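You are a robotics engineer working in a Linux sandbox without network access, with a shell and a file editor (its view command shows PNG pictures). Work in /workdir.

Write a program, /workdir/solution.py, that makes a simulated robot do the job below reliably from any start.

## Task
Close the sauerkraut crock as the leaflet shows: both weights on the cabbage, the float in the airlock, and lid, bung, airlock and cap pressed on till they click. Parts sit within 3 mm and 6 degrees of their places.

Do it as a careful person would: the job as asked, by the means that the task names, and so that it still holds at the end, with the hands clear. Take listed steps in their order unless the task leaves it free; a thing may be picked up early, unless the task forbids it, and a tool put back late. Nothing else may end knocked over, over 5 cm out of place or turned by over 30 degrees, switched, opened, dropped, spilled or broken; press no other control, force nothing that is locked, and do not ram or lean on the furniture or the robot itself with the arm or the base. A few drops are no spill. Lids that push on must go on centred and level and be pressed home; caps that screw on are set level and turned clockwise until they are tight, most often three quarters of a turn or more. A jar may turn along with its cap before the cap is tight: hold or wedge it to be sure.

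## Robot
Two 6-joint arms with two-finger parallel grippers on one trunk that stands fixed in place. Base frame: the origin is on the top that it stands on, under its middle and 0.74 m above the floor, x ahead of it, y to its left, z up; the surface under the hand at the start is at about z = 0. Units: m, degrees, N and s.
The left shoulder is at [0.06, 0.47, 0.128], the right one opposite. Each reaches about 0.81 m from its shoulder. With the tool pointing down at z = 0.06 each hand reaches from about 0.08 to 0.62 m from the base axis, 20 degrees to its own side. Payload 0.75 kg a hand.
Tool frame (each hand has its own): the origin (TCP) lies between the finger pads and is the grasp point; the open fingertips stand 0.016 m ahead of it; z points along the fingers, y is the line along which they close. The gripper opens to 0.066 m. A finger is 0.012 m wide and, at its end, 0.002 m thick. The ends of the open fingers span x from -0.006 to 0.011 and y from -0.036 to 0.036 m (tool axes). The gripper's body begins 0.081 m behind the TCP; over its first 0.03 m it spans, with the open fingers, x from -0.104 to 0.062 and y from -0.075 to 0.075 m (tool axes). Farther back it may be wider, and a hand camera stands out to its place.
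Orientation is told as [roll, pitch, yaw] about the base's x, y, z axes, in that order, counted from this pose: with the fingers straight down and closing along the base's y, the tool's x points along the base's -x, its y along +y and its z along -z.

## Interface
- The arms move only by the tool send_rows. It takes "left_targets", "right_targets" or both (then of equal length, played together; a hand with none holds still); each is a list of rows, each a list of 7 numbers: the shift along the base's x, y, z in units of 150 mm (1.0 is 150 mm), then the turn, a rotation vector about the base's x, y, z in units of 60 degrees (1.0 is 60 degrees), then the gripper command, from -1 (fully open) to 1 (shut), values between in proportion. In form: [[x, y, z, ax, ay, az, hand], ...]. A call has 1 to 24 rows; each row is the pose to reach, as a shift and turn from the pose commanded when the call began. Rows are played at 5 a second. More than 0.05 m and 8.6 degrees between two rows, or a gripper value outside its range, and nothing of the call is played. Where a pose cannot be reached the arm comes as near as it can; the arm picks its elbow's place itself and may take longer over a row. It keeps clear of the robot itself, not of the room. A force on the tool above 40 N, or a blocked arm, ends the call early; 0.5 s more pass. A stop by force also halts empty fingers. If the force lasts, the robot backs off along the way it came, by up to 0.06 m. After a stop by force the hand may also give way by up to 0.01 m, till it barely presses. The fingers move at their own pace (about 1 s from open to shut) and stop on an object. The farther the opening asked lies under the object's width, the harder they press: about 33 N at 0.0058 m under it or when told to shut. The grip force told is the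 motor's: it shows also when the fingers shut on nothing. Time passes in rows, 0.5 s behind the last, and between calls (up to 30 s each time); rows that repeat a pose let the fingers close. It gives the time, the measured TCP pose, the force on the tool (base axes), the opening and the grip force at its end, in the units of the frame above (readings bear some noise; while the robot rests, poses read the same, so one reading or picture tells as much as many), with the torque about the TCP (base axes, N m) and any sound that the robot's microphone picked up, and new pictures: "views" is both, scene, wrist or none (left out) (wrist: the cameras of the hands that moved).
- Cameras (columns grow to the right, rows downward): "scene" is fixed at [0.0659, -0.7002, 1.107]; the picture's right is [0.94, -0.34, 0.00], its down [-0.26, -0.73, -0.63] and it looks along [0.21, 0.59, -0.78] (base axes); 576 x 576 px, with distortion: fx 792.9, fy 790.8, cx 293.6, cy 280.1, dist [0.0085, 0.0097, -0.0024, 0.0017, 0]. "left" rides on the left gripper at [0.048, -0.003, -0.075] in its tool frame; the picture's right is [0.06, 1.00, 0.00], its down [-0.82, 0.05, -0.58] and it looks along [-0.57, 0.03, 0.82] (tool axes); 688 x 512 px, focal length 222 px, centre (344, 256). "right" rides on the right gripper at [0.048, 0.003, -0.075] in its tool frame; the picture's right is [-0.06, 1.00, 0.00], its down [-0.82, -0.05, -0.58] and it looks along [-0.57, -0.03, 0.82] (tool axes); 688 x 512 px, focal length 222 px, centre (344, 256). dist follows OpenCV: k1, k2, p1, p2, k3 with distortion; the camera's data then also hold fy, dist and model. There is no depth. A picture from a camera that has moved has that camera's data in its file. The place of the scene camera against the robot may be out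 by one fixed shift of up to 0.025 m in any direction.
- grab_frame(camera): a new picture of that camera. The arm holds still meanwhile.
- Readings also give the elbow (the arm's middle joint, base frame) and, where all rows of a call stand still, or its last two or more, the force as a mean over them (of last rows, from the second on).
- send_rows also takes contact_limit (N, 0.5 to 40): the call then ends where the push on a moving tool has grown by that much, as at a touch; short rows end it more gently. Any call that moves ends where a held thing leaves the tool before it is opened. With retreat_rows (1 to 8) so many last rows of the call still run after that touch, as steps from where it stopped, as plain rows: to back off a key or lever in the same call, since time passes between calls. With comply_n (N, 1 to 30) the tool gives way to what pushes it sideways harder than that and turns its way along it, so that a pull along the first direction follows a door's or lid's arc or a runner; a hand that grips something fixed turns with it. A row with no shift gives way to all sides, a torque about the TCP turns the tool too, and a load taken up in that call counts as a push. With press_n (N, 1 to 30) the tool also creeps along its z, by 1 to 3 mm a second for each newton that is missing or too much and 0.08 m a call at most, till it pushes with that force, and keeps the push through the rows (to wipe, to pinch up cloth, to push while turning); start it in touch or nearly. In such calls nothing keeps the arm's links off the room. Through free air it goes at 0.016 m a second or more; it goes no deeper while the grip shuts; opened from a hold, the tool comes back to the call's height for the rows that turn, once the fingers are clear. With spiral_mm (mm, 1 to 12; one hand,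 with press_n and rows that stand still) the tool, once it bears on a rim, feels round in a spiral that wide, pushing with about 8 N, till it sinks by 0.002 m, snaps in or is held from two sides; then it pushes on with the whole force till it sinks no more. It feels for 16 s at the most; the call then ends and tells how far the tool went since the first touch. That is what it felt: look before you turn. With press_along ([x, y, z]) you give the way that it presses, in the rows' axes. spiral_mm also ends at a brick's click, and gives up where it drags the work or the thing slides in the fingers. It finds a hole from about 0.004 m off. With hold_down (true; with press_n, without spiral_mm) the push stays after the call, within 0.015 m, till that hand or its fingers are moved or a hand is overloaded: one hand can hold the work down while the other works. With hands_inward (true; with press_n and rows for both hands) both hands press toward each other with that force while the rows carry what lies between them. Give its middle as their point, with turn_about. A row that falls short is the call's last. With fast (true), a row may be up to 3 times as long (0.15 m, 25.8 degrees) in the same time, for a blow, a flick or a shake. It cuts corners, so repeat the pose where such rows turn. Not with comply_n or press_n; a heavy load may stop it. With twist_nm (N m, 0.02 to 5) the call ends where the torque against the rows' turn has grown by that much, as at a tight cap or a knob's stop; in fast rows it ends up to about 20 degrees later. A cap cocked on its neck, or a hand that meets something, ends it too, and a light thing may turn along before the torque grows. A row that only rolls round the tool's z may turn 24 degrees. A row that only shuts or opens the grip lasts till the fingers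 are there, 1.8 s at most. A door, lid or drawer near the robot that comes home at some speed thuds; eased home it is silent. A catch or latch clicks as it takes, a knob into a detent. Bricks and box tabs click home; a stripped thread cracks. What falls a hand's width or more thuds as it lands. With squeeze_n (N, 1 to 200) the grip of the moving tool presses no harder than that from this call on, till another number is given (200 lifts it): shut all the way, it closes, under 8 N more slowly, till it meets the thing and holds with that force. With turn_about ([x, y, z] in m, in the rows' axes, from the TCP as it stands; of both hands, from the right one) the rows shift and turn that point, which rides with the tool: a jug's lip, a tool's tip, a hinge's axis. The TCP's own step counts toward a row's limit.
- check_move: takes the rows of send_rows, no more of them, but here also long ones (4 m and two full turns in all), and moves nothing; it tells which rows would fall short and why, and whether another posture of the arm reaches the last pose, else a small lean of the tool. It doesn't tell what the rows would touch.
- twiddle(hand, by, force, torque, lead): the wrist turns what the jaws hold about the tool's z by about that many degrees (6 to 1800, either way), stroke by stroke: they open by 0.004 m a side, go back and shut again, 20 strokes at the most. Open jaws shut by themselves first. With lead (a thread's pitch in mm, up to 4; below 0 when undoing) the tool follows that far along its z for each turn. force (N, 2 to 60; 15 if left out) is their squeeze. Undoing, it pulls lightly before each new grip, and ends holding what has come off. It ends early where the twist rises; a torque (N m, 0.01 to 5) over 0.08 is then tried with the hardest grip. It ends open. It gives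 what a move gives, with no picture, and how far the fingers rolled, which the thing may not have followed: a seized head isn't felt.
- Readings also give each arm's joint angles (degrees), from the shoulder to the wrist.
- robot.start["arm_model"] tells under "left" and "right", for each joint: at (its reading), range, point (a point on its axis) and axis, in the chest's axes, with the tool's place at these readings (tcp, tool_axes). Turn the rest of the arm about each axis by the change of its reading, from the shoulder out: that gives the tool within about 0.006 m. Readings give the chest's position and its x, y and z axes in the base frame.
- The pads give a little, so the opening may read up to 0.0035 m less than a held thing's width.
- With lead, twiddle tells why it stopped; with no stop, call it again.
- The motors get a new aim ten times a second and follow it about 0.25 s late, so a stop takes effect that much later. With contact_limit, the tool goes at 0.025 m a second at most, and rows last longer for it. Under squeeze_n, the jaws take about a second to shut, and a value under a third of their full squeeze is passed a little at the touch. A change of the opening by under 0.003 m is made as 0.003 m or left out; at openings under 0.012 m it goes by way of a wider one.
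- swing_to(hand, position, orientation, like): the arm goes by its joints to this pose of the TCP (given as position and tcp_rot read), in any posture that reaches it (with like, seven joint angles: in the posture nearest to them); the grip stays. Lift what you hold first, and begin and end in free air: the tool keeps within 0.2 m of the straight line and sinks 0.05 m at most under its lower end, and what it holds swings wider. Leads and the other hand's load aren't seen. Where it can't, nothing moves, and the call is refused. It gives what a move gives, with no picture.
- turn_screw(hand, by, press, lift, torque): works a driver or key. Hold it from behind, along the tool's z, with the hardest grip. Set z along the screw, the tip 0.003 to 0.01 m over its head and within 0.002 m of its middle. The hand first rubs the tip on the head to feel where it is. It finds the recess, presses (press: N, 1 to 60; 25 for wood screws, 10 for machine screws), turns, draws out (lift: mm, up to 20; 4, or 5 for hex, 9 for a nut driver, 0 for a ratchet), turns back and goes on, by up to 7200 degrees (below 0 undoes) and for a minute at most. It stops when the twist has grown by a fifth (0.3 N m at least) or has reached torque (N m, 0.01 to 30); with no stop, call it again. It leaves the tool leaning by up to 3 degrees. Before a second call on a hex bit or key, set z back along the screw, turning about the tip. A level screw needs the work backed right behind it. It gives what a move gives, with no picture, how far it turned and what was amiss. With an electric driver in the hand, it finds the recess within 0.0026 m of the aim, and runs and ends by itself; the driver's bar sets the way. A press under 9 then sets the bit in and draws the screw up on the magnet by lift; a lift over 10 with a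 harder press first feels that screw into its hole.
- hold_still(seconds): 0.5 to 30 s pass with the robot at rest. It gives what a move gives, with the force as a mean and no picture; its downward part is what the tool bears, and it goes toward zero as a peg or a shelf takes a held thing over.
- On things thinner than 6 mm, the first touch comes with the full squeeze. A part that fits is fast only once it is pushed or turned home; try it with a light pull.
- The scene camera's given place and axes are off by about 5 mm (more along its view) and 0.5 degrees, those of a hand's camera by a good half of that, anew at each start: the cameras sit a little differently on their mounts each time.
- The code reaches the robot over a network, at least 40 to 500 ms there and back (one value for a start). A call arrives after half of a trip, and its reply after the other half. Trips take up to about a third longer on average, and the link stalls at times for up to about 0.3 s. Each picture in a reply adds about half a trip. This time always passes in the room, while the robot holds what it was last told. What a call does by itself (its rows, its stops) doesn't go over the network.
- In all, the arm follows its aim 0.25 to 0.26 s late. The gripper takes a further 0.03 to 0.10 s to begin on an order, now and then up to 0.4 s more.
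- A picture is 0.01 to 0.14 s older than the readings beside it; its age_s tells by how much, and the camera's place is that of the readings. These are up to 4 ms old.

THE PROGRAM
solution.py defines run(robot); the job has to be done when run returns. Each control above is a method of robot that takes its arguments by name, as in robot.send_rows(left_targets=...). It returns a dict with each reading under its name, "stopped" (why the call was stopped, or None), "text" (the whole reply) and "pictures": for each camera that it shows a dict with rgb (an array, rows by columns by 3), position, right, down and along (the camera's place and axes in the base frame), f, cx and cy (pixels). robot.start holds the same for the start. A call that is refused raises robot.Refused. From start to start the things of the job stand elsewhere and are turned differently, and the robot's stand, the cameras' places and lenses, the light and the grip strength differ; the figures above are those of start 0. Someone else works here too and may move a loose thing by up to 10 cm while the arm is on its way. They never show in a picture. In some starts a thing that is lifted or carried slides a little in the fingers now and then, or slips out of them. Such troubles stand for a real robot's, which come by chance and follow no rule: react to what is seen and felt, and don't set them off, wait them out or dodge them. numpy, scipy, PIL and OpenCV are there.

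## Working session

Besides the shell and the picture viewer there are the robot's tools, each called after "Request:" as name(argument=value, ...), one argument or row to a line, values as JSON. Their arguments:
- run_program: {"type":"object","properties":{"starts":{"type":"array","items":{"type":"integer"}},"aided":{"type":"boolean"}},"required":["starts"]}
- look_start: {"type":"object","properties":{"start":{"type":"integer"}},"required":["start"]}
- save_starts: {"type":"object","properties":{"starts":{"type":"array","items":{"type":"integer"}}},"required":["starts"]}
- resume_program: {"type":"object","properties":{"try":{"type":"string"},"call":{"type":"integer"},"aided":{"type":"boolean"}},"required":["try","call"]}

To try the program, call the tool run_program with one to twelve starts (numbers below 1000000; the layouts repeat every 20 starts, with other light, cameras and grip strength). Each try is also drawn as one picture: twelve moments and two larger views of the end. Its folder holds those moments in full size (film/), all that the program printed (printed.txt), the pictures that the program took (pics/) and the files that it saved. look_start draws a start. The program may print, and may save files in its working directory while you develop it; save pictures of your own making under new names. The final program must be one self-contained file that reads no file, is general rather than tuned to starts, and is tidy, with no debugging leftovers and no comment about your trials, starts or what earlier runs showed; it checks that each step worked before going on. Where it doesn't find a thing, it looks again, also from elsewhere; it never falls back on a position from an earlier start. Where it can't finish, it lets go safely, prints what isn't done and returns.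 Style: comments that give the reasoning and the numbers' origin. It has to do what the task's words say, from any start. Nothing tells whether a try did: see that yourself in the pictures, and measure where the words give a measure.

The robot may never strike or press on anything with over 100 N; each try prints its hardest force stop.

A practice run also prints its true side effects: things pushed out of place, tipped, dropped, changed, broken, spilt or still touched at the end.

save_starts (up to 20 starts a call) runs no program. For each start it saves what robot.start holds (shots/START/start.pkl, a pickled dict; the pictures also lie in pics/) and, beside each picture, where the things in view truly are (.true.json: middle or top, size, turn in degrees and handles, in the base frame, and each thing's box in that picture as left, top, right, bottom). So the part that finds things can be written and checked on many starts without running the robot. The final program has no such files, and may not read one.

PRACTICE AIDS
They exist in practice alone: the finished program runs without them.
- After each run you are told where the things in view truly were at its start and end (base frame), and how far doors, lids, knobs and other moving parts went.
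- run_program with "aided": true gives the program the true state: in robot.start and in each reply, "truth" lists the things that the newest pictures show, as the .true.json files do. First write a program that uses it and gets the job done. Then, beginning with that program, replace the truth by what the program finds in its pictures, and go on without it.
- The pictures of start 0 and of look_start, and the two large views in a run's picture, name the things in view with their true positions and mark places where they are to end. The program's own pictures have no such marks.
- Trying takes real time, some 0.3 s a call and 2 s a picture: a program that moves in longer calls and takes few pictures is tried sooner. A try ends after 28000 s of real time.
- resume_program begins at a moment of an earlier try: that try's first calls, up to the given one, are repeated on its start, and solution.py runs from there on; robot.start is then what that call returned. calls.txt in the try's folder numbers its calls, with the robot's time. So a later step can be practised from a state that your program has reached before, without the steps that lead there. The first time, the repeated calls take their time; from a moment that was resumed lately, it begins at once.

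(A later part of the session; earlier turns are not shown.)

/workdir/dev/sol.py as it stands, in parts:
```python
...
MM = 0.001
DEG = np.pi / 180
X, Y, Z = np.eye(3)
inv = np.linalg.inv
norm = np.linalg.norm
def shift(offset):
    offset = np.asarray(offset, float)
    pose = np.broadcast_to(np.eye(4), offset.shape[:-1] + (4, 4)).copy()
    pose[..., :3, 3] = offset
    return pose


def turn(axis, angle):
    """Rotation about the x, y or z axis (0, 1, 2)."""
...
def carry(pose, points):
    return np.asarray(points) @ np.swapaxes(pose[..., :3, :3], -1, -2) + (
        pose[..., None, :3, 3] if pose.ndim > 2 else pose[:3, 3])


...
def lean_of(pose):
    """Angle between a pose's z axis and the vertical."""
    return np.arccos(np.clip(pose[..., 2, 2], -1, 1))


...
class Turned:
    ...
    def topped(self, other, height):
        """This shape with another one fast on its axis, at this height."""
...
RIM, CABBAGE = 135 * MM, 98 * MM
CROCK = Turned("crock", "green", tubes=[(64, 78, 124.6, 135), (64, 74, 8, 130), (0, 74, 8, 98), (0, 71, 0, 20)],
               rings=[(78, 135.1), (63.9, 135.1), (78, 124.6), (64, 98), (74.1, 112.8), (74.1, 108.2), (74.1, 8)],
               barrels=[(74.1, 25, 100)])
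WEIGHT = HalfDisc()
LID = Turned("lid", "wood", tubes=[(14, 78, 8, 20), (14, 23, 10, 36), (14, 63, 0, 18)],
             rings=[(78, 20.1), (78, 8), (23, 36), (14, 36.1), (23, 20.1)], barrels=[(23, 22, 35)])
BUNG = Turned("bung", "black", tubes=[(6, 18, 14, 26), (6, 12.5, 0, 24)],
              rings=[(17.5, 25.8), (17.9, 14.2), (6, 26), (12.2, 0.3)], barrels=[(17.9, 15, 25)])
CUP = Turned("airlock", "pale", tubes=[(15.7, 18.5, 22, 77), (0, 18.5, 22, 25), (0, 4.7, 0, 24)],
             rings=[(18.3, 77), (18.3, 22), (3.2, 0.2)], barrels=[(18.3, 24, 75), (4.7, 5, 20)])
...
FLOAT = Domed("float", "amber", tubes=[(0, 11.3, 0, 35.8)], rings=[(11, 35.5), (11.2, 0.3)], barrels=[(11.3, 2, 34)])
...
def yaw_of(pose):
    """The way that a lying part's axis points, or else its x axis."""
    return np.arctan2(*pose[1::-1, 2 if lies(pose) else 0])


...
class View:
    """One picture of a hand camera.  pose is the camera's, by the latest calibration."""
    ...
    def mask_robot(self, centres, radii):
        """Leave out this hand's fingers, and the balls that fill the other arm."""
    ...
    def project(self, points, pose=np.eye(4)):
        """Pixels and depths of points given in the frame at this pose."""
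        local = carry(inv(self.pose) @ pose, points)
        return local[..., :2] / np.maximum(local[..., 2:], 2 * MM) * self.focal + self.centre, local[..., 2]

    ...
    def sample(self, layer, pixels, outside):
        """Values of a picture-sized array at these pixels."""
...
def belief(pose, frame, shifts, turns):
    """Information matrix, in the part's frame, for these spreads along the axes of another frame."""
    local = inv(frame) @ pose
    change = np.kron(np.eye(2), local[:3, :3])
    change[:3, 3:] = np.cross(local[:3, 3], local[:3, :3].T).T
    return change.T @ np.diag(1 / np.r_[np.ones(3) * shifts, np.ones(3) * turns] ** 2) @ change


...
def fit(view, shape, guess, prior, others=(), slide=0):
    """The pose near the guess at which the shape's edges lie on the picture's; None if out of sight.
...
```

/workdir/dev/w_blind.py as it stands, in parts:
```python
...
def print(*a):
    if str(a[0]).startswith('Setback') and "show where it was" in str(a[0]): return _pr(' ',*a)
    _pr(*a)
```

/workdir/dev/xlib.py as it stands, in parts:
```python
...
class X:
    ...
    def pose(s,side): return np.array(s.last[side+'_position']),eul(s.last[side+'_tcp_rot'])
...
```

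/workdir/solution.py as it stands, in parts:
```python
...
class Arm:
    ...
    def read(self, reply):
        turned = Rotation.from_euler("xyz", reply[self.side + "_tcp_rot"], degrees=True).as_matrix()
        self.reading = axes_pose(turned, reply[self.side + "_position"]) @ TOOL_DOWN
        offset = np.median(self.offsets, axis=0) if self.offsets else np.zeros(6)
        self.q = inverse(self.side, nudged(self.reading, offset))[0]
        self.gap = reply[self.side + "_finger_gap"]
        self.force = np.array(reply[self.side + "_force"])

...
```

View /workdir/tmp/m.png

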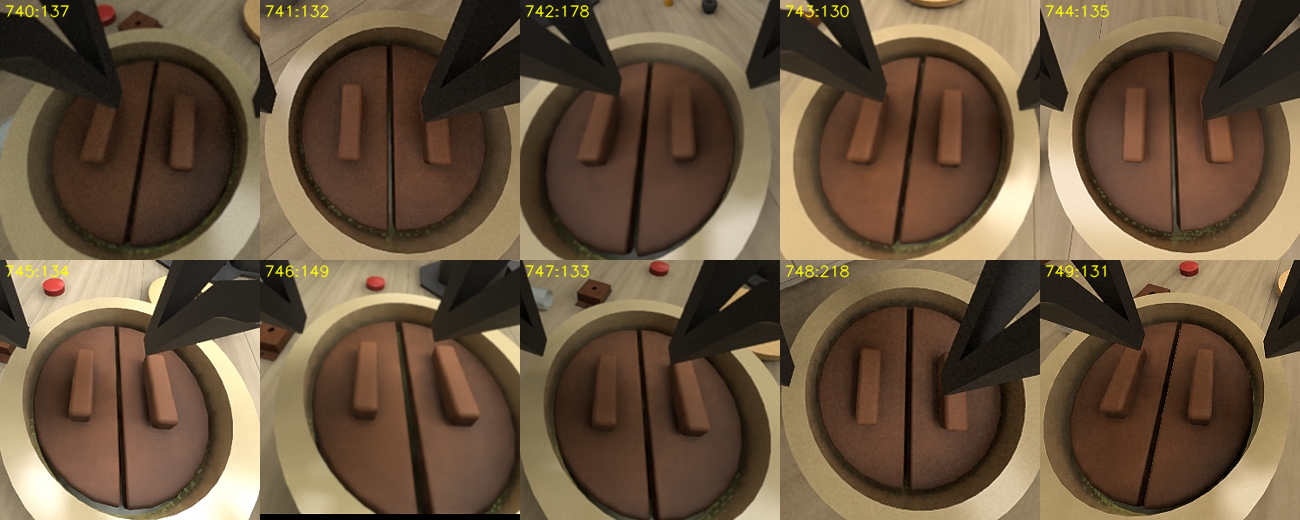

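View /workdir/tmp/m2.png

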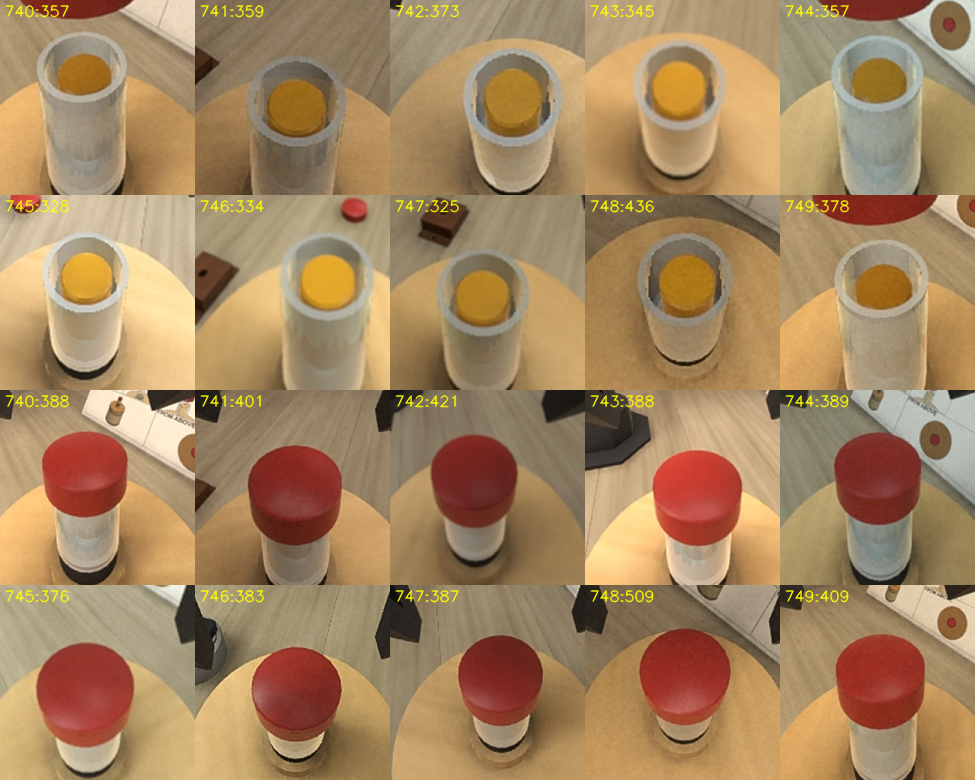

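```bash
cd /workdir/dev; cat > y36.py <<'EOF'
# measure the hidden parts against the crock / airlock in every usable picture
import glob,json,cv2,sys,numpy as np
from sol import *
from multiprocessing import Pool
CL={0:(0.341,0.085),1:(0.27,-0.017),2:(0.193,0.019),3:(0.178,0.088),4:(0.33,0.027),5:(0.214,-0.028),6:(0.197,-0.115),7:(0.25,-0.009),8:(0.384,0.287),9:(0.342,0.058),
10:(0.266,0.075),11:(0.31,-0.018),12:(0.292,-0.023),13:(0.22,-0.06),14:(0.182,-0.097),15:(0.32,0.044),16:(0.308,-0.076),17:(0.478,-0.013),18:(0.414,0.117),19:(0.359,-0.086)}
WF={737:148,739:156,740:137,741:132,742:178,743:130,744:135,745:134,746:149,747:133,748:218,749:131}
TF={740:(0,-1),742:(0,-1),743:(0,-1),744:(1,0),745:(0,-1),746:(-1,-1),747:(0,0),749:(0,-1),739:(0,0)}
FULL=CROCK.topped(LID,.127).topped(BUNG,.149).topped(CUP,.153)
def load(f):
    j=json.load(open(f[:-4]+'.json'));im=cv2.imread(f);j['rgb']=im[...,::-1];v=View(f[:-4].split('_')[-1],j,.066);v.mask_robot(np.zeros((0,3)),np.zeros(0));return int(f.split('/')[-1][:3]),v,im
def free(v,shape,c,others=(),R=8):
    best=None
    for dx,dy in [(0,0),(1,0),(-1,0),(0,1),(0,-1),(1,1),(-1,1),(1,-1),(-1,-1)]:
      for dz in (0,-8,8):
        g=shift([c[0]+dx*R*MM,c[1]+dy*R*MM,dz*MM]);r=fit(v,shape,g,belief(g,shift(carry(g,Z*shape.height)),.01,4*DEG),others,15)
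        for _ in range(2): r=r and fit(v,shape,r.pose,belief(r.pose,shift(carry(r.pose,Z*shape.height)),.004,2*DEG),others,4)
        if r and (not best or r.support>best.support): best=r
        if best and best.support>.9: return best
    return best
def one(s):
    c=CL[s%20];out=[]
    fs=[f for f in sorted(glob.glob(f'/workdir/runs/07[3-9]_start{s}/pics/*.png')) if 'scene' not in f]
    num=lambda f:int(f.split('/')[-1][:3])
    for f in [f for f in fs if num(f)==WF[s]]:
        n,v,im=load(f)
        k=free(v,CROCK,c);cand=[]
        for a in np.arange(0,360,6)*DEG:
            g=k.pose@shift(Z*CABBAGE)@turn(2,a);r=fit(v,WEIGHT,g,belief(g,g,(2*MM,2*MM,.5*MM),(1*DEG,1*DEG,3*DEG)),[(CROCK,k.pose)],0)
            cand.append((r.support*r.seen if r else 0,a,r))
        tot=[cand[i][0]+cand[(i+30)%60][0] for i in range(60)];i=int(np.argmax(tot))
        rs=[cand[j%60][2] for j in (i,i+30)]
        ws=[inv(k.pose)@r.pose for r in rs]
        ya=[yaw_of(w) for w in ws];d=(ya[1]-ya[0])%(2*np.pi)-np.pi
        offs=[(carry(w,WEIGHT.middle)-carry(shift(Z*CABBAGE)@turn(2,ya[0]+d/2+np.pi*j),WEIGHT.middle))*1e3 for j,w in enumerate(ws)]
        out.append(f'{s} frame {n} crock sup {k.support:.2f} lean {lean_of(k.pose)/DEG:.1f} | weights sup {rs[0].support:.2f} {rs[1].support:.2f} off {norm(offs[0]):.1f} {norm(offs[1]):.1f} mm {np.round(offs[0],1)} {np.round(offs[1],1)}, between {d/DEG:.1f} deg')
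    rows=[r for r in map(load,fs[-12:]) if norm(r[1].read_tool[:2,3]-c)<.06]
    for n,v,im in rows[-6:-1]:
        k=free(v,FULL,c)
        if not k or k.support<.55: continue
        g=k.pose@shift(Z*.189);r=fit(v,FLOAT,g,belief(g,g,(3*MM,3*MM,.2*MM),.3*DEG),[(FULL,k.pose)],5)
        px=v.project(Z[None]*.0358,g)[0];b,gg,rr=np.log(v.sample(im,px,0)[0]+4.)
        if r and gg-b>.8 and rr-gg<.6:
            o=(inv(k.pose)@r.pose)[:2,3]*1e3
            out.append(f'{s}    float frame {n} stack sup {k.support:.2f} float sup {r.support:.2f} off {norm(o):.1f} {np.round(o,1)} truth {TF.get(s)}')
    return '\n'.join(out)
if __name__=='__main__':
    with Pool(4) as p:
        for o in p.imap(one,[int(a) for a in sys.argv[1:]] or list(WF)): print(o,flush=True)
EOF
nproc; OMP_NUM_THREADS=1 timeout 560 python y36.py
```

```text
2
737 frame 148 crock sup 0.75 lean 1.2 | weights sup 0.89 0.69 off 2.0 3.3 mm [0.4 2.  0. ] [-2.5  2.1  0.4], between 1.8 deg
737    float frame 339 stack sup 0.96 float sup 0.86 off 1.2 [-1.2  0.1] truth None
737    float frame 357 stack sup 0.90 float sup 0.91 off 0.9 [-0.9 -0. ] truth None
739 frame 156 crock sup 0.74 lean 4.4 | weights sup 0.99 0.93 off 4.1 1.4 mm [0.9 3.3 2.2] [-0.2  0.5 -1.3], between 0.0 deg
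739    float frame 411 stack sup 0.66 float sup 0.71 off 2.2 [ 0.5 -2.1] truth (0, 0)
739    float frame 431 stack sup 0.88 float sup 0.90 off 1.2 [-0.6 -1. ] truth (0, 0)
740 frame 137 crock sup 0.71 lean 1.3 | weights sup 0.87 0.79 off 1.0 2.0 mm [-0.3  0.8 -0.5] [-1.6 -0.8  0.7], between 0.5 deg
740    float frame 325 stack sup 0.85 float sup 0.44 off 2.4 [1.3 2.1] truth (0, -1)
740    float frame 337 stack sup 0.90 float sup 0.94 off 0.5 [ 0.3 -0.4] truth (0, -1)
740    float frame 357 stack sup 0.94 float sup 0.91 off 1.0 [ 0.5 -0.8] truth (0, -1)
741 frame 132 crock sup 0.78 lean 2.9 | weights sup 0.85 0.70 off 1.3 1.3 mm [0.7 1.1 0.3] [-0.8 -1.  -0.3], between -2.2 deg
741    float frame 342 stack sup 0.87 float sup 0.23 off 1.1 [ 1.  -0.5] truth None
741    float frame 359 stack sup 0.93 float sup 0.89 off 0.4 [-0.  -0.4] truth None
741    float frame 374 stack sup 0.92 float sup 1.00 off 0.2 [-0.1 -0.2] truth None
742 frame 178 crock sup 0.72 lean 1.2 | weights sup 0.87 0.85 off 3.4 1.0 mm [ 2.1 -1.9  1.9] [ 0.5 -0.7 -0.6], between 0.4 deg
742    float frame 351 stack sup 0.85 float sup 0.33 off 2.5 [ 2.4 -0.5] truth (0, -1)
742    float frame 373 stack sup 0.92 float sup 0.91 off 1.4 [ 0.4 -1.3] truth (0, -1)
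742    float frame 392 stack sup 0.79 float sup 0.85 off 1.6 [ 0.3 -1.6] truth (0, -1)
743 frame 130 crock sup 0.73 lean 1.8 | weights sup 0.94 0.72 off 2.0 1.9 mm [-0.5 -1.3 -1.5] [-1.4 -1.2  0.3], between -3.3 deg
743    float frame 330 stack sup 0.83 float sup 0.45 off 2.5 [2.  1.4] truth (0, -1)
743    float frame 345 stack sup 0.91 float sup 0.92 off 0.5 [ 0.3 -0.5] truth (0, -1)
743    float frame 364 stack sup 0.93 float sup 0.88 off 1.0 [ 0.7 -0.7] truth (0, -1)
744 frame 135 crock sup 0.74 lean 2.1 | weights sup 1.00 0.77 off 3.1 1.2 mm [-0.2  0.3 -3. ] [-0.2 -0.6 -1. ], between -1.2 deg
744    float frame 324 stack sup 0.90 float sup 0.22 off 3.1 [ 1.1 -2.9] truth (1, 0)
744    float frame 338 stack sup 0.95 float sup 0.86 off 0.6 [ 0.6 -0.3] truth (1, 0)
744    float frame 357 stack sup 0.95 float sup 0.92 off 0.8 [ 0.4 -0.7] truth (1, 0)
745 frame 134 crock sup 0.79 lean 2.0 | weights sup 0.67 0.95 off 1.0 1.2 mm [ 0.3  0.3 -0.9] [ 0.2  0.1 -1.2], between 2.6 deg
745    float frame 311 stack sup 0.88 float sup 0.23 off 1.7 [-0.4  1.6] truth (0, -1)
745    float frame 328 stack sup 0.95 float sup 0.92 off 0.5 [-0.3 -0.4] truth (0, -1)
745    float frame 346 stack sup 0.80 float sup 0.52 off 0.3 [-0.3 -0.2] truth (0, -1)
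746 frame 149 crock sup 0.71 lean 3.3 | weights sup 0.86 0.90 off 5.7 1.7 mm [3.1 2.2 4.3] [ 0.9 -0.7 -1.3], between 0.1 deg
746    float frame 334 stack sup 0.92 float sup 0.89 off 0.9 [-0.2 -0.8] truth (-1, -1)
747 frame 133 crock sup 0.76 lean 1.5 | weights sup 0.90 0.90 off 3.4 1.1 mm [2.7 0.6 2. ] [ 0.5 -0.2 -1. ], between 0.0 deg
747    float frame 312 stack sup 0.84 float sup 0.23 off 2.5 [ 0.4 -2.5] truth (0, 0)
747    float frame 325 stack sup 0.88 float sup 0.90 off 0.3 [ 0.1 -0.3] truth (0, 0)
747    float frame 344 stack sup 0.84 float sup 0.51 off 0.2 [0.2 0.1] truth (0, 0)
748 frame 218 crock sup 0.81 lean 0.8 | weights sup 0.72 0.99 off 3.4 3.5 mm [-0.1 -2.  -2.7] [ 0.3 -0.9 -3.4], between -2.7 deg
749 frame 131 crock sup 0.76 lean 3.0 | weights sup 0.90 0.93 off 1.3 0.8 mm [ 0.4  0.2 -1.3] [-0.5 -0.4 -0.4], between -0.0 deg
749    float frame 340 stack sup 0.91 float sup 0.23 off 1.8 [1.7 0.1] truth (0, -1)
749    float frame 360 stack sup 0.97 float sup 0.98 off 1.2 [-0.1 -1.2] truth (0, -1)
749    float frame 378 stack sup 0.98 float sup 0.91 off 1.4 [-0.2 -1.4] truth (0, -1)
```

```bash
cd /workdir; head -5 runs/075_start746/calls.txt; sed -n 125,160p runs/075_start746/calls.txt | cut -c1-150; ls runs/075_start746/pics | grep png | tr '\n' ' '; ls -d runs/07[34]_start73[79]; python - <<'EOF'
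import json,glob
f=sorted(glob.glob('/workdir/shots/*/pics/*.true.json'))[0]; print(f); print(open(f).read()[:900])
EOF
sed -n 293,328p solution.py
```

```text
1 4.4 s send_rows
2 8.6 s send_rows
3 12.9 s send_rows
4 13.1 s grab_frame
5 18.7 s send_rows
125 250.6 s send_rows
126 255.5 s send_rows
127 255.7 s grab_frame
128 257.6 s send_rows
129 257.8 s grab_frame
130 259.5 s send_rows
131 260.8 s send_rows
132 262.1 s send_rows
133 263.4 s send_rows
134 265.5 s send_rows
135 265.7 s grab_frame
136 268.6 s send_rows
137 268.9 s grab_frame
138 273.0 s send_rows
139 273.2 s grab_frame
140 276.8 s send_rows
141 277.0 s grab_frame
142 278.5 s send_rows
143 279.8 s send_rows
144 281.1 s send_rows
145 282.4 s send_rows
146 283.7 s send_rows
147 283.9 s grab_frame
148 285.4 s send_rows
149 286.7 s send_rows
150 288.0 s send_rows
151 289.3 s send_rows
152 290.6 s send_rows
153 291.9 s send_rows
154 293.2 s send_rows
155 294.5 s send_rows
156 296.2 s send_rows
157 297.5 s send_rows
158 298.8 s send_rows
159 300.1 s send_rows
160 301.4 s send_rows
000_left.png 000_right.png 000_scene.png 005_left.png 009_left.png 013_left.png 016_left.png 021_left.png 023_left.png 026_right.png 030_right.png 034_right.png 037_right.png 042_right.png 044_right.png 050_left.png 052_left.png 060_left.png 063_left.png 067_left.png 076_left.png 103_left.png 108_left.png 110_left.png 118_left.png 120_left.png 124_left.png 132_left.png 149_left.png 155_right.png 158_right.png 164_right.png 166_right.png 169_right.png 171_right.png 177_right.png 197_right.png 202_left.png 204_left.png 210_left.png 212_left.png 215_left.png 222_left.png 242_left.png 248_right.png 250_right.png 258_right.png 260_right.png 263_right.png 270_right.png 290_right.png 297_left.png 299_left.png 305_left.png 307_left.png 312_left.png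 318_left.png 334_left.png 339_right.png 341_right.png 348_right.png 351_right.png 354_right.png 360_right.png 383_right.png runs/074_start737
runs/074_start739
/workdir/shots/0/pics/000_left.true.json
{"time_s": 0.0, "things": [{"name": "sauerkraut crock", "centre": [0.341, 0.085, 0.068], "size": [0.156, 0.156, 0.135], "yaw": 61.0, "tilt": 0, "foot_top_z": [0.0, 0.135], "box": [0, 0, 202, 218]}, {"name": "crock weight", "centre": [0.341, 0.34, 0.016], "size": [0.123, 0.06, 0.031], "yaw": 21.0, "tilt": 0, "foot_top_z": [0.0, 0.031], "box": [305, 85, 367, 188]}, {"name": "crock weight", "centre": [0.481, 0.448, 0.016], "size": [0.123, 0.06, 0.031], "yaw": -11.0, "tilt": 0, "foot_top_z": [0.0, 0.031], "box": [371, 194, 420, 261]}, {"name": "airlock float", "centre": [0.205, 0.469, 0.018], "size": [0.023, 0.023, 0.036], "yaw": -35.0, "tilt": 0, "foot_top_z": [0.0, 0.036], "box": [464, 0, 498, 16]}, {"name": "crock lid", "centre": [0.29, -0.219, 0.018], "size": [0.156, 0.156, 0.036], "yaw": 116.0, "tilt": 0, "foot_top_z": [0.0, 0.036]}, {"name": "rubber bung", "centre": [0.361, 0.486, 0.01


class HalfDisc:
    """A weight: half a disc on the +y side of its frame, with a bar along x to hold it by."""
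    name, colour, round = "weight", "clay", False
    radius, flat, thickness, taper, height = 61.8 * MM, 1.5 * MM, 15 * MM, 1.2 * MM, 31 * MM
    bar_length, bar_width, bar_y = 46 * MM, 12 * MM, 26.3 * MM
    middle = np.array([0, bar_y, thickness / 2])

    def __init__(self):
        curves = []
        for inset, height in ((self.taper, 0), (0, self.thickness)):
            radius, flat = self.radius - inset, self.flat + inset
            cut = np.arcsin(flat / radius)
            curves += [arc(radius, height, cut, np.pi - cut), segment([-radius, flat, height], [radius, flat, height])]
        self.points, self.steps = joined(curves)
        bar = itertools.product(np.array([-0.5, 0.5]) * self.bar_length,
                                np.array([-0.5, 0.5]) * self.bar_width + self.bar_y, (self.thickness, self.height))
        self.pieces = [self.points, np.array(list(bar))]

    def edges(self, eye):
        """The disc's outline only: soft shadows blur the bar's edges and those between two faces."""
        outwards = np.cross(self.steps, Z) / norm(self.steps, axis=1, keepdims=True) - Z * self.taper / self.thickness
        wall_shows = ((eye - self.points) * outwards).sum(1) > 0
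        face_shows = (eye[2] > self.points[:, 2]) == (self.points[:, 2] > 0)
        return self.points[wall_shows != face_shows], self.steps[wall_shows != face_shows]

    def distance(self, points):
        x, y, z = np.moveaxis(points, -1, 0)
        inset = self.taper * np.clip(1 - z / self.thickness, 0, 1)
        disc = box_distance(np.hypot(x, y) - self.radius + inset, self.flat + inset - y,
                            np.maximum(z - self.thickness, -z))
        bar = box_distance(abs(x) - self.bar_length / 2, abs(y - self.bar_y) - self.bar_width / 2,
                           np.maximum(z - self.height, -z))
        return np.minimum(disc, bar)
```

```bash
cd /workdir; cat runs/075_start746/pics/149_left.json | cut -c1-600; echo; python - <<'EOF'
import json,glob
WF={737:148,739:156,740:137,741:132,742:178,743:130,744:135,745:134,746:149,747:133,748:218,749:131}
for s,n in WF.items():
    d=glob.glob(f'/workdir/runs/07[3-5]_start{s}')[0]
    nums=sorted({int(f.split('/')[-1][:3]) for f in glob.glob(d+'/pics/*.png')})[1:]
    calls=[l.split() for l in open(d+'/calls.txt')]
    grabs=[int(c[0]) for c in calls if c[-1]=='grab_frame']
    i=nums.index(n)
    print(s,d.split('/')[-1],len(nums),len(grabs),'pic',n,'call',grabs[i], 'next pics',nums[i:i+4], grabs[i:i+4])
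EOF
cat > solution.py <<'EOF'
def run(robot):
    for thing in robot.start["truth"]["things"] if isinstance(robot.start["truth"], dict) else robot.start["truth"]:
        if "crock" in thing["name"] and "lid" not in thing["name"]:
            print({key: thing[key] for key in ("name", "centre", "yaw", "tilt", "foot_top_z")})
EOF
```

```text
{"position": [0.2056, -0.0424, 0.237], "right": [0.972, 0.226, -0.0646], "down": [0.178, -0.5282, 0.8302], "along": [0.1535, -0.8184, -0.5537], "f": 222.4, "cx": 344.0, "cy": 256.0, "age_s": 0.047}

737 074_start737 62 62 pic 148 call 122 next pics [148, 153, 155, 164] [122, 126, 128, 136]
739 074_start739 76 76 pic 156 call 129 next pics [156, 161, 163, 172] [129, 133, 135, 143]
740 075_start740 65 65 pic 137 call 111 next pics [137, 142, 145, 151] [111, 115, 117, 123]
741 075_start741 68 68 pic 132 call 107 next pics [132, 139, 141, 148] [107, 112, 114, 121]
742 075_start742 69 69 pic 178 call 149 next pics [178, 181, 184, 191] [149, 152, 154, 161]
743 075_start743 68 68 pic 130 call 105 next pics [130, 135, 137, 145] [105, 109, 111, 118]
744 075_start744 65 65 pic 135 call 110 next pics [135, 142, 144, 151] [110, 115, 117, 124]
745 075_start745 62 62 pic 134 call 109 next pics [134, 139, 141, 149] [109, 113, 115, 122]
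746 075_start746 62 62 pic 149 call 122 next pics [149, 155, 158, 164] [122, 127, 129, 135]
747 075_start747 63 63 pic 133 call 108 next pics [133, 138, 140, 147] [108, 112, 114, 121]
748 075_start748 95 95 pic 218 call 183 next pics [218, 223, 225, 233] [183, 187, 189, 197]
749 075_start749 68 68 pic 131 call 106 next pics [131, 136, 138, 145] [106, 110, 112, 118]
```

Request:
resume_program(
  try="075_start746",
  call=122,
  aided=true,
)

```text
start 746: the program ran to its end; ended at 242 s after 0 calls; force stops 0; side effects: none; picture: runs/076_start746/film.png
truly, at the start (base frame, m): sauerkraut crock middle [0.197, -0.115, 0.068], turned 8.0 degrees; crock weight middle [0.262, 0.123, 0.016], turned -159.0 degrees; crock weight middle [0.396, 0.298, 0.016], turned 32.0 degrees; airlock float middle [0.216, 0.296, 0.018], turned -71.0 degrees; crock lid middle [0.504, -0.1, 0.018], turned -88.0 degrees; rubber bung middle [0.41, 0.147, 0.013], turned 26.0 degrees; airlock cup middle [0.351, -0.008, 0.019], turned 129.0 degrees; airlock cap middle [0.262, -0.404, 0.008], turned 9.0 degrees; leaflet middle [0.591, 0.225, 0.133], turned -93.0 degrees; mason jar middle [0.6, -0.39, 0.063], turned -99.0 degrees
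truly, at the end (base frame, m): sauerkraut crock middle [0.197, -0.115, 0.068], turned 8.0 degrees; crock weight middle [0.164, -0.122, 0.114], turned 100.0 degrees; crock weight middle [0.229, -0.111, 0.114], turned -80.0 degrees; airlock float middle [0.216, 0.296, 0.018], turned -71.0 degrees; crock lid middle [0.504, -0.1, 0.018], turned -88.0 degrees; rubber bung middle [0.41, 0.147, 0.013], turned 26.0 degrees; airlock cup middle [0.351, -0.008, 0.019], turned 129.0 degrees; airlock cap middle [0.262, -0.404, 0.008], turned 9.0 degrees; mason jar middle [0.6, -0.39, 0.063], turned -99.0 degrees; mason jar middle [0.612, -0.5, 0.063], turned -88.0 degrees; canning jar middle [0.6, -0.62, 0.083], turned -77.0 degrees
{'name': 'sauerkraut crock', 'centre': [0.197, -0.115, 0.068], 'yaw': 8.0, 'tilt': 0, 'foot_top_z': [0.0, 0.135]}
{'name': 'crock weight', 'centre': [0.164, -0.122, 0.114], 'yaw': 100.0, 'tilt': 0, 'foot_top_z': [0.098, 0.129]}
{'name': 'crock weight', 'centre': [0.229, -0.111, 0.114], 'yaw': -80.0, 'tilt': 0, 'foot_top_z': [0.098, 0.129]}
```

Request:
resume_program(
  try="075_start740",
  call=111,
  aided=true,
)

```text
start 740: the program ran to its end; ended at 227 s after 0 calls; force stops 0; side effects: none; picture: runs/077_start740/film.png
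truly, at the start (base frame, m): sauerkraut crock middle [0.341, 0.085, 0.068], turned 61.0 degrees; crock weight middle [0.341, 0.34, 0.016], turned 21.0 degrees; crock weight middle [0.481, 0.449, 0.016], turned -11.0 degrees; airlock float middle [0.205, 0.469, 0.018], turned -35.0 degrees; crock lid middle [0.29, -0.219, 0.018], turned 116.0 degrees; rubber bung middle [0.361, 0.486, 0.013], turned -116.0 degrees; airlock cup middle [0.5, 0.171, 0.019], turned 73.0 degrees; airlock cap middle [0.568, -0.052, 0.008], turned -35.0 degrees; leaflet middle [0.69, 0.278, 0.133], turned -84.0 degrees
truly, at the end (base frame, m): sauerkraut crock middle [0.341, 0.085, 0.068], turned 61.0 degrees; crock weight middle [0.313, 0.069, 0.114], turned 120.0 degrees; crock weight middle [0.368, 0.101, 0.114], turned -60.0 degrees; airlock float middle [0.205, 0.469, 0.018], turned -35.0 degrees; crock lid middle [0.29, -0.219, 0.018], turned 116.0 degrees; rubber bung middle [0.361, 0.486, 0.013], turned -116.0 degrees; airlock cup middle [0.5, 0.171, 0.019], turned 73.0 degrees; airlock cap middle [0.568, -0.052, 0.008], turned -35.0 degrees; leaflet middle [0.69, 0.278, 0.133], turned -84.0 degrees; canning jar middle [0.7, -0.47, 0.083], turned -77.0 degrees
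{'name': 'sauerkraut crock', 'centre': [0.341, 0.085, 0.068], 'yaw': 61.0, 'tilt': 0, 'foot_top_z': [0.0, 0.135]}
{'name': 'crock weight', 'centre': [0.313, 0.069, 0.114], 'yaw': 120.0, 'tilt': 0, 'foot_top_z': [0.098, 0.129]}
{'name': 'crock weight', 'centre': [0.368, 0.101, 0.114], 'yaw': -60.0, 'tilt': 0, 'foot_top_z': [0.098, 0.129]}
```

Request:
resume_program(
  try="075_start741",
  call=107,
  aided=true,
)

```text
start 741: the program ran to its end; ended at 218 s after 0 calls; force stops 0; side effects: none; picture: runs/078_start741/film.png
truly, at the start (base frame, m): sauerkraut crock middle [0.27, -0.017, 0.068], turned -96.0 degrees; crock weight middle [0.158, 0.263, 0.016], turned -49.0 degrees; crock weight middle [0.381, 0.202, 0.016], turned -50.0 degrees; airlock float middle [0.467, 0.056, 0.018], turned 6.0 degrees; crock lid middle [0.255, -0.289, 0.018], turned 30.0 degrees; rubber bung middle [0.213, 0.371, 0.013], turned -44.0 degrees; airlock cup middle [0.452, -0.017, 0.019], turned -152.0 degrees; airlock cap middle [0.56, 0.063, 0.008], turned 166.0 degrees
truly, at the end (base frame, m): sauerkraut crock middle [0.27, -0.017, 0.068], turned -96.0 degrees; crock weight middle [0.29, 0.007, 0.114], turned -40.0 degrees; crock weight middle [0.249, -0.041, 0.114], turned 139.0 degrees; airlock float middle [0.467, 0.056, 0.018], turned 6.0 degrees; crock lid middle [0.255, -0.289, 0.018], turned 30.0 degrees; rubber bung middle [0.213, 0.371, 0.013], turned -44.0 degrees; airlock cup middle [0.452, -0.017, 0.019], turned -152.0 degrees; airlock cap middle [0.56, 0.063, 0.008], turned 166.0 degrees; canning jar middle [0.7, -0.52, 0.083], turned -77.0 degrees
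{'name': 'sauerkraut crock', 'centre': [0.27, -0.017, 0.068], 'yaw': -96.0, 'tilt': 0, 'foot_top_z': [0.0, 0.135]}
{'name': 'crock weight', 'centre': [0.29, 0.007, 0.114], 'yaw': -40.0, 'tilt': 0, 'foot_top_z': [0.098, 0.129]}
{'name': 'crock weight', 'centre': [0.249, -0.041, 0.114], 'yaw': 139.0, 'tilt': 0, 'foot_top_z': [0.098, 0.129]}
```

Request:
resume_program(
  try="075_start742",
  call=149,
  aided=true,
)

```text
start 742: the program ran to its end; ended at 266 s after 0 calls; force stops 0; side effects: none; picture: runs/079_start742/film.png
truly, at the start (base frame, m): sauerkraut crock middle [0.193, 0.019, 0.068], turned 139.0 degrees; crock weight middle [0.434, 0.137, 0.016], turned 179.0 degrees; crock weight middle [0.394, -0.021, 0.016], turned 180.0 degrees; airlock float middle [0.315, 0.347, 0.018], turned -90.0 degrees; crock lid middle [0.31, -0.225, 0.018], turned -150.0 degrees; rubber bung middle [0.388, 0.278, 0.013], turned -162.0 degrees; airlock cup middle [0.569, -0.031, 0.019], turned 68.0 degrees; airlock cap middle [0.527, -0.308, 0.008], turned 157.0 degrees; leaflet middle [0.633, 0.245, 0.133], turned -88.0 degrees
truly, at the end (base frame, m): sauerkraut crock middle [0.193, 0.019, 0.068], turned 139.0 degrees; crock weight middle [0.163, 0.031, 0.114], turned 70.0 degrees; crock weight middle [0.223, 0.008, 0.114], turned -110.0 degrees; airlock float middle [0.315, 0.347, 0.018], turned -90.0 degrees; crock lid middle [0.31, -0.225, 0.018], turned -150.0 degrees; rubber bung middle [0.388, 0.278, 0.013], turned -162.0 degrees; airlock cup middle [0.569, -0.031, 0.019], turned 68.0 degrees; airlock cap middle [0.527, -0.308, 0.008], turned 157.0 degrees; leaflet middle [0.633, 0.245, 0.133], turned -88.0 degrees
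{'name': 'sauerkraut crock', 'centre': [0.193, 0.019, 0.068], 'yaw': 139.0, 'tilt': 0, 'foot_top_z': [0.0, 0.135]}
{'name': 'crock weight', 'centre': [0.163, 0.031, 0.114], 'yaw': 70.0, 'tilt': 0, 'foot_top_z': [0.098, 0.129]}
{'name': 'crock weight', 'centre': [0.223, 0.008, 0.114], 'yaw': -110.0, 'tilt': 0, 'foot_top_z': [0.098, 0.129]}
```

Request:
resume_program(
  try="075_start743",
  call=105,
  aided=true,
)

```text
start 743: the program ran to its end; ended at 200 s after 0 calls; force stops 0; side effects: none; picture: runs/080_start743/film.png
truly, at the start (base frame, m): sauerkraut crock middle [0.178, 0.088, 0.068], turned 77.0 degrees; crock weight middle [0.26, 0.29, 0.016], turned -89.0 degrees; crock weight middle [0.357, 0.145, 0.016], turned 175.0 degrees; airlock float middle [0.403, 0.334, 0.018], turned 122.0 degrees; crock lid middle [0.243, -0.232, 0.018], turned 137.0 degrees; rubber bung middle [0.34, 0.221, 0.013], turned 10.0 degrees; airlock cup middle [0.608, 0.036, 0.019], turned 151.0 degrees; airlock cap middle [0.508, -0.253, 0.008], turned -171.0 degrees; mason jar middle [0.65, -0.24, 0.063], turned -99.0 degrees; leaflet middle [0.633, 0.354, 0.133], turned -85.0 degrees
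truly, at the end (base frame, m): sauerkraut crock middle [0.178, 0.088, 0.068], turned 77.0 degrees; crock weight middle [0.209, 0.094, 0.114], turned -80.0 degrees; crock weight middle [0.146, 0.083, 0.114], turned 99.0 degrees; airlock float middle [0.403, 0.334, 0.018], turned 122.0 degrees; crock lid middle [0.243, -0.232, 0.018], turned 137.0 degrees; rubber bung middle [0.34, 0.221, 0.013], turned 10.0 degrees; airlock cup middle [0.608, 0.036, 0.019], turned 151.0 degrees; airlock cap middle [0.508, -0.253, 0.008], turned -171.0 degrees; canning jar middle [0.65, -0.47, 0.083], turned -77.0 degrees; mason jar middle [0.662, -0.35, 0.063], turned -88.0 degrees
{'name': 'sauerkraut crock', 'centre': [0.178, 0.088, 0.068], 'yaw': 77.0, 'tilt': 0, 'foot_top_z': [0.0, 0.135]}
{'name': 'crock weight', 'centre': [0.209, 0.094, 0.114], 'yaw': -80.0, 'tilt': 0, 'foot_top_z': [0.098, 0.129]}
{'name': 'crock weight', 'centre': [0.146, 0.083, 0.114], 'yaw': 99.0, 'tilt': 0, 'foot_top_z': [0.098, 0.129]}
```

Request:
resume_program(
  try="075_start744",
  call=110,
  aided=true,
)

```text
start 744: the program ran to its end; ended at 218 s after 0 calls; force stops 0; side effects: none; picture: runs/081_start744/film.png
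truly, at the start (base frame, m): sauerkraut crock middle [0.33, 0.027, 0.068], turned 93.0 degrees; crock weight middle [0.255, 0.352, 0.016], turned -55.0 degrees; crock weight middle [0.343, 0.228, 0.016], turned -10.0 degrees; airlock float middle [0.476, 0.178, 0.018], turned 129.0 degrees; crock lid middle [0.236, -0.205, 0.018], turned -124.0 degrees; rubber bung middle [0.174, -0.002, 0.013], turned 107.0 degrees; airlock cup middle [0.434, -0.35, 0.019], turned -71.0 degrees; mason jar middle [0.65, -0.34, 0.063], turned -99.0 degrees
truly, at the end (base frame, m): sauerkraut crock middle [0.33, 0.027, 0.068], turned 93.0 degrees; crock weight middle [0.362, 0.028, 0.114], turned -89.0 degrees; crock weight middle [0.298, 0.027, 0.114], turned 90.0 degrees; airlock float middle [0.476, 0.178, 0.018], turned 129.0 degrees; crock lid middle [0.236, -0.205, 0.018], turned -124.0 degrees; rubber bung middle [0.174, -0.002, 0.013], turned 107.0 degrees; airlock cup middle [0.434, -0.35, 0.019], turned -71.0 degrees; airlock cap middle [0.481, 0.024, 0.008], turned 81.0 degrees; canning jar middle [0.65, -0.57, 0.083], turned -77.0 degrees; leaflet middle [0.635, 0.276, 0.133], turned -91.0 degrees; mason jar middle [0.662, -0.45, 0.063], turned -88.0 degrees; mason jar middle [0.65, -0.34, 0.063], turned -99.0 degrees
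{'name': 'sauerkraut crock', 'centre': [0.33, 0.027, 0.068], 'yaw': 93.0, 'tilt': 0, 'foot_top_z': [0.0, 0.135]}
{'name': 'crock weight', 'centre': [0.362, 0.028, 0.114], 'yaw': -89.0, 'tilt': 0, 'foot_top_z': [0.098, 0.129]}
{'name': 'crock weight', 'centre': [0.298, 0.027, 0.114], 'yaw': 90.0, 'tilt': 0, 'foot_top_z': [0.098, 0.129]}
```

Request:
resume_program(
  try="075_start745",
  call=109,
  aided=true,
)

```text
start 745: the program ran to its end; ended at 234 s after 0 calls; force stops 0; side effects: none; picture: runs/082_start745/film.png
truly, at the start (base frame, m): sauerkraut crock middle [0.214, -0.028, 0.068], turned 102.0 degrees; crock weight middle [0.163, 0.198, 0.016], turned -136.0 degrees; crock weight middle [0.303, 0.23, 0.016], turned 121.0 degrees; airlock float middle [0.412, 0.247, 0.018], turned 37.0 degrees; crock lid middle [0.1, -0.273, 0.018], turned -104.0 degrees; rubber bung middle [0.266, 0.367, 0.013], turned -29.0 degrees; airlock cup middle [0.353, 0.095, 0.019], turned 88.0 degrees; airlock cap middle [0.365, -0.251, 0.008], turned 169.0 degrees; leaflet middle [0.585, 0.292, 0.133], turned -84.0 degrees; mason jar middle [0.6, -0.29, 0.063], turned -99.0 degrees; mason jar middle [0.612, -0.4, 0.063], turned -88.0 degrees
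truly, at the end (base frame, m): sauerkraut crock middle [0.214, -0.028, 0.068], turned 102.0 degrees; crock weight middle [0.246, -0.023, 0.114], turned -80.0 degrees; crock weight middle [0.184, -0.034, 0.114], turned 100.0 degrees; airlock float middle [0.412, 0.247, 0.018], turned 37.0 degrees; crock lid middle [0.1, -0.273, 0.018], turned -104.0 degrees; rubber bung middle [0.266, 0.367, 0.013], turned -29.0 degrees; airlock cup middle [0.353, 0.095, 0.019], turned 88.0 degrees; airlock cap middle [0.365, -0.251, 0.008], turned 169.0 degrees; canning jar middle [0.6, -0.52, 0.083], turned -77.0 degrees; mason jar middle [0.612, -0.4, 0.063], turned -88.0 degrees; mason jar middle [0.6, -0.29, 0.063], turned -99.0 degrees
{'name': 'sauerkraut crock', 'centre': [0.214, -0.028, 0.068], 'yaw': 102.0, 'tilt': 0, 'foot_top_z': [0.0, 0.135]}
{'name': 'crock weight', 'centre': [0.246, -0.023, 0.114], 'yaw': -80.0, 'tilt': 0, 'foot_top_z': [0.098, 0.129]}
{'name': 'crock weight', 'centre': [0.184, -0.034, 0.114], 'yaw': 100.0, 'tilt': 0, 'foot_top_z': [0.098, 0.129]}
```

Request:
resume_program(
  try="075_start747",
  call=108,
  aided=true,
)

```text
start 747: the program ran to its end; ended at 210 s after 0 calls; force stops 0; side effects: none; picture: runs/083_start747/film.png
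truly, at the start (base frame, m): sauerkraut crock middle [0.25, -0.009, 0.068], turned 88.0 degrees; crock weight middle [0.091, 0.176, 0.016], turned 110.0 degrees; crock weight middle [0.247, 0.158, 0.016], turned -89.0 degrees; airlock float middle [0.313, 0.348, 0.018], turned 78.0 degrees; crock lid middle [0.127, -0.258, 0.018], turned 152.0 degrees; rubber bung middle [0.404, 0.103, 0.013], turned -37.0 degrees; airlock cup middle [0.49, -0.147, 0.019], turned 9.0 degrees; airlock cap middle [0.3, -0.357, 0.008], turned 121.0 degrees; leaflet middle [0.565, 0.197, 0.133], turned -86.0 degrees; mason jar middle [0.6, -0.39, 0.063], turned -99.0 degrees; mason jar middle [0.612, -0.5, 0.063], turned -88.0 degrees; canning jar middle [0.6, -0.62, 0.083], turned -77.0 degrees
truly, at the end (base frame, m): sauerkraut crock middle [0.25, -0.009, 0.068], turned 88.0 degrees; crock weight middle [0.221, -0.021, 0.114], turned 111.0 degrees; crock weight middle [0.28, 0.002, 0.114], turned -69.0 degrees; airlock float middle [0.313, 0.348, 0.018], turned 78.0 degrees; crock lid middle [0.127, -0.258, 0.018], turned 152.0 degrees; rubber bung middle [0.404, 0.103, 0.013], turned -37.0 degrees; airlock cup middle [0.49, -0.147, 0.019], turned 9.0 degrees; airlock cap middle [0.3, -0.357, 0.008], turned 121.0 degrees; leaflet middle [0.565, 0.197, 0.133], turned -86.0 degrees; mason jar middle [0.6, -0.39, 0.063], turned -99.0 degrees; mason jar middle [0.612, -0.5, 0.063], turned -88.0 degrees; canning jar middle [0.6, -0.62, 0.083], turned -77.0 degrees
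{'name': 'sauerkraut crock', 'centre': [0.25, -0.009, 0.068], 'yaw': 88.0, 'tilt': 0, 'foot_top_z': [0.0, 0.135]}
{'name': 'crock weight', 'centre': [0.221, -0.021, 0.114], 'yaw': 111.0, 'tilt': 0, 'foot_top_z': [0.098, 0.129]}
{'name': 'crock weight', 'centre': [0.28, 0.002, 0.114], 'yaw': -69.0, 'tilt': 0, 'foot_top_z': [0.098, 0.129]}
```

Request:
resume_program(
  try="075_start748",
  call=183,
  aided=true,
)

```text
start 748: the program ran to its end; ended at 386 s after 0 calls; force stops 0; side effects: none; picture: runs/084_start748/film.png
truly, at the start (base frame, m): sauerkraut crock middle [0.384, 0.288, 0.068], turned 9.0 degrees; crock weight middle [0.404, 0.476, 0.016], turned -137.0 degrees; crock weight middle [0.422, 0.037, 0.016], turned 179.0 degrees; airlock float middle [0.186, 0.329, 0.018], turned 172.0 degrees; crock lid middle [0.271, -0.227, 0.018], turned 114.0 degrees; rubber bung middle [0.31, 0.11, 0.013], turned 156.0 degrees; airlock cup middle [0.649, -0.094, 0.019], turned -128.0 degrees; airlock cap middle [0.482, -0.25, 0.008], turned -82.0 degrees
truly, at the end (base frame, m): sauerkraut crock middle [0.383, 0.287, 0.068], turned 9.0 degrees; crock weight middle [0.367, 0.26, 0.114], turned 150.0 degrees; crock weight middle [0.399, 0.315, 0.114], turned -30.0 degrees; airlock float middle [0.186, 0.329, 0.018], turned 172.0 degrees; crock lid middle [0.271, -0.227, 0.018], turned 114.0 degrees; rubber bung middle [0.31, 0.11, 0.013], turned 156.0 degrees; airlock cup middle [0.649, -0.094, 0.019], turned -128.0 degrees; airlock cap middle [0.482, -0.25, 0.008], turned -82.0 degrees; leaflet middle [0.661, 0.323, 0.133], turned -92.0 degrees; canning jar middle [0.7, -0.52, 0.083], turned -77.0 degrees
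{'name': 'sauerkraut crock', 'centre': [0.383, 0.287, 0.068], 'yaw': 9.0, 'tilt': 0, 'foot_top_z': [0.0, 0.135]}
{'name': 'crock weight', 'centre': [0.367, 0.26, 0.114], 'yaw': 150.0, 'tilt': 0, 'foot_top_z': [0.098, 0.129]}
{'name': 'crock weight', 'centre': [0.399, 0.315, 0.114], 'yaw': -30.0, 'tilt': 0, 'foot_top_z': [0.098, 0.129]}
```

Request:
resume_program(
  try="075_start749",
  call=106,
  aided=true,
)

```text
start 749: the program ran to its end; ended at 207 s after 0 calls; force stops 0; side effects: none; picture: runs/085_start749/film.png
truly, at the start (base frame, m): sauerkraut crock middle [0.342, 0.058, 0.068], turned -137.0 degrees; crock weight middle [0.422, 0.485, 0.016], turned 19.0 degrees; crock weight middle [0.433, 0.272, 0.016], turned 138.0 degrees; airlock float middle [0.243, 0.302, 0.018], turned 48.0 degrees; crock lid middle [0.205, -0.252, 0.018], turned -166.0 degrees; rubber bung middle [0.3, 0.303, 0.013], turned 153.0 degrees; airlock cup middle [0.544, -0.005, 0.019], turned 177.0 degrees; airlock cap middle [0.478, -0.235, 0.008], turned -173.0 degrees
truly, at the end (base frame, m): sauerkraut crock middle [0.342, 0.058, 0.068], turned -137.0 degrees; crock weight middle [0.372, 0.069, 0.114], turned -71.0 degrees; crock weight middle [0.312, 0.049, 0.114], turned 109.0 degrees; airlock float middle [0.243, 0.302, 0.018], turned 48.0 degrees; crock lid middle [0.205, -0.252, 0.018], turned -166.0 degrees; rubber bung middle [0.3, 0.303, 0.013], turned 153.0 degrees; airlock cup middle [0.544, -0.005, 0.019], turned 177.0 degrees; airlock cap middle [0.478, -0.235, 0.008], turned -173.0 degrees; canning jar middle [0.7, -0.52, 0.083], turned -77.0 degrees
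{'name': 'sauerkraut crock', 'centre': [0.342, 0.058, 0.068], 'yaw': -137.0, 'tilt': 0, 'foot_top_z': [0.0, 0.135]}
{'name': 'crock weight', 'centre': [0.372, 0.069, 0.114], 'yaw': -71.0, 'tilt': 0, 'foot_top_z': [0.098, 0.129]}
{'name': 'crock weight', 'centre': [0.312, 0.049, 0.114], 'yaw': 109.0, 'tilt': 0, 'foot_top_z': [0.098, 0.129]}
```

Request:
resume_program(
  try="074_start737",
  call=122,
  aided=true,
)

```text
start 737: the program ran to its end; ended at 230 s after 0 calls; force stops 0; side effects: none; picture: runs/086_start737/film.png
truly, at the start (base frame, m): sauerkraut crock middle [0.478, -0.013, 0.068], turned -19.0 degrees; crock weight middle [0.178, 0.296, 0.016], turned -121.0 degrees; crock weight middle [0.225, 0.461, 0.016], turned 108.0 degrees; airlock float middle [0.277, 0.185, 0.018], turned 140.0 degrees; crock lid middle [0.206, -0.224, 0.018], turned -100.0 degrees; rubber bung middle [0.325, 0.363, 0.013], turned 177.0 degrees; airlock cup middle [0.245, -0.034, 0.019], turned 130.0 degrees; airlock cap middle [0.456, -0.19, 0.008], turned -120.0 degrees; leaflet middle [0.528, 0.406, 0.133], turned -85.0 degrees; mason jar middle [0.6, -0.29, 0.063], turned -99.0 degrees
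truly, at the end (base frame, m): sauerkraut crock middle [0.478, -0.013, 0.068], turned -19.0 degrees; crock weight middle [0.455, -0.033, 0.114], turned 131.0 degrees; crock weight middle [0.502, 0.008, 0.114], turned -49.0 degrees; airlock float middle [0.277, 0.185, 0.018], turned 140.0 degrees; crock lid middle [0.206, -0.224, 0.018], turned -100.0 degrees; rubber bung middle [0.325, 0.363, 0.013], turned 177.0 degrees; airlock cup middle [0.245, -0.034, 0.019], turned 130.0 degrees; airlock cap middle [0.456, -0.19, 0.008], turned -120.0 degrees; mason jar middle [0.6, -0.29, 0.063], turned -99.0 degrees; canning jar middle [0.6, -0.52, 0.083], turned -77.0 degrees; mason jar middle [0.612, -0.4, 0.063], turned -88.0 degrees; leaflet middle [0.528, 0.406, 0.133], turned -85.0 degrees
{'name': 'sauerkraut crock', 'centre': [0.478, -0.013, 0.068], 'yaw': -19.0, 'tilt': 0, 'foot_top_z': [0.0, 0.135]}
{'name': 'crock weight', 'centre': [0.455, -0.033, 0.114], 'yaw': 131.0, 'tilt': 0, 'foot_top_z': [0.098, 0.129]}
{'name': 'crock weight', 'centre': [0.502, 0.008, 0.114], 'yaw': -49.0, 'tilt': 0, 'foot_top_z': [0.098, 0.129]}
```

Request:
resume_program(
  try="074_start739",
  call=129,
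  aided=true,
)

```text
start 739: the program ran to its end; ended at 239 s after 0 calls; force stops 0; side effects: none; picture: runs/087_start739/film.png
truly, at the start (base frame, m): sauerkraut crock middle [0.359, -0.086, 0.068], turned 178.0 degrees; crock weight middle [0.307, 0.186, 0.016], turned 15.0 degrees; crock weight middle [0.318, 0.377, 0.016], turned 97.0 degrees; airlock float middle [0.475, 0.044, 0.018], turned 157.0 degrees; crock lid middle [0.332, -0.366, 0.018], turned 175.0 degrees; rubber bung middle [0.512, 0.288, 0.013], turned 81.0 degrees; airlock cup middle [0.613, -0.219, 0.019], turned 136.0 degrees; airlock cap middle [0.546, -0.35, 0.008], turned -137.0 degrees; leaflet middle [0.684, 0.18, 0.133], turned -91.0 degrees
truly, at the end (base frame, m): sauerkraut crock middle [0.359, -0.086, 0.068], turned 178.0 degrees; crock weight middle [0.328, -0.096, 0.114], turned 110.0 degrees; crock weight middle [0.389, -0.074, 0.114], turned -70.0 degrees; airlock float middle [0.475, 0.044, 0.018], turned 157.0 degrees; crock lid middle [0.332, -0.366, 0.018], turned 175.0 degrees; rubber bung middle [0.512, 0.288, 0.013], turned 81.0 degrees; airlock cup middle [0.613, -0.219, 0.019], turned 136.0 degrees; airlock cap middle [0.546, -0.35, 0.008], turned -137.0 degrees; leaflet middle [0.684, 0.18, 0.133], turned -91.0 degrees
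{'name': 'sauerkraut crock', 'centre': [0.359, -0.086, 0.068], 'yaw': 178.0, 'tilt': 0, 'foot_top_z': [0.0, 0.135]}
{'name': 'crock weight', 'centre': [0.328, -0.096, 0.114], 'yaw': 110.0, 'tilt': 0, 'foot_top_z': [0.098, 0.129]}
{'name': 'crock weight', 'centre': [0.389, -0.074, 0.114], 'yaw': -70.0, 'tilt': 0, 'foot_top_z': [0.098, 0.129]}
```

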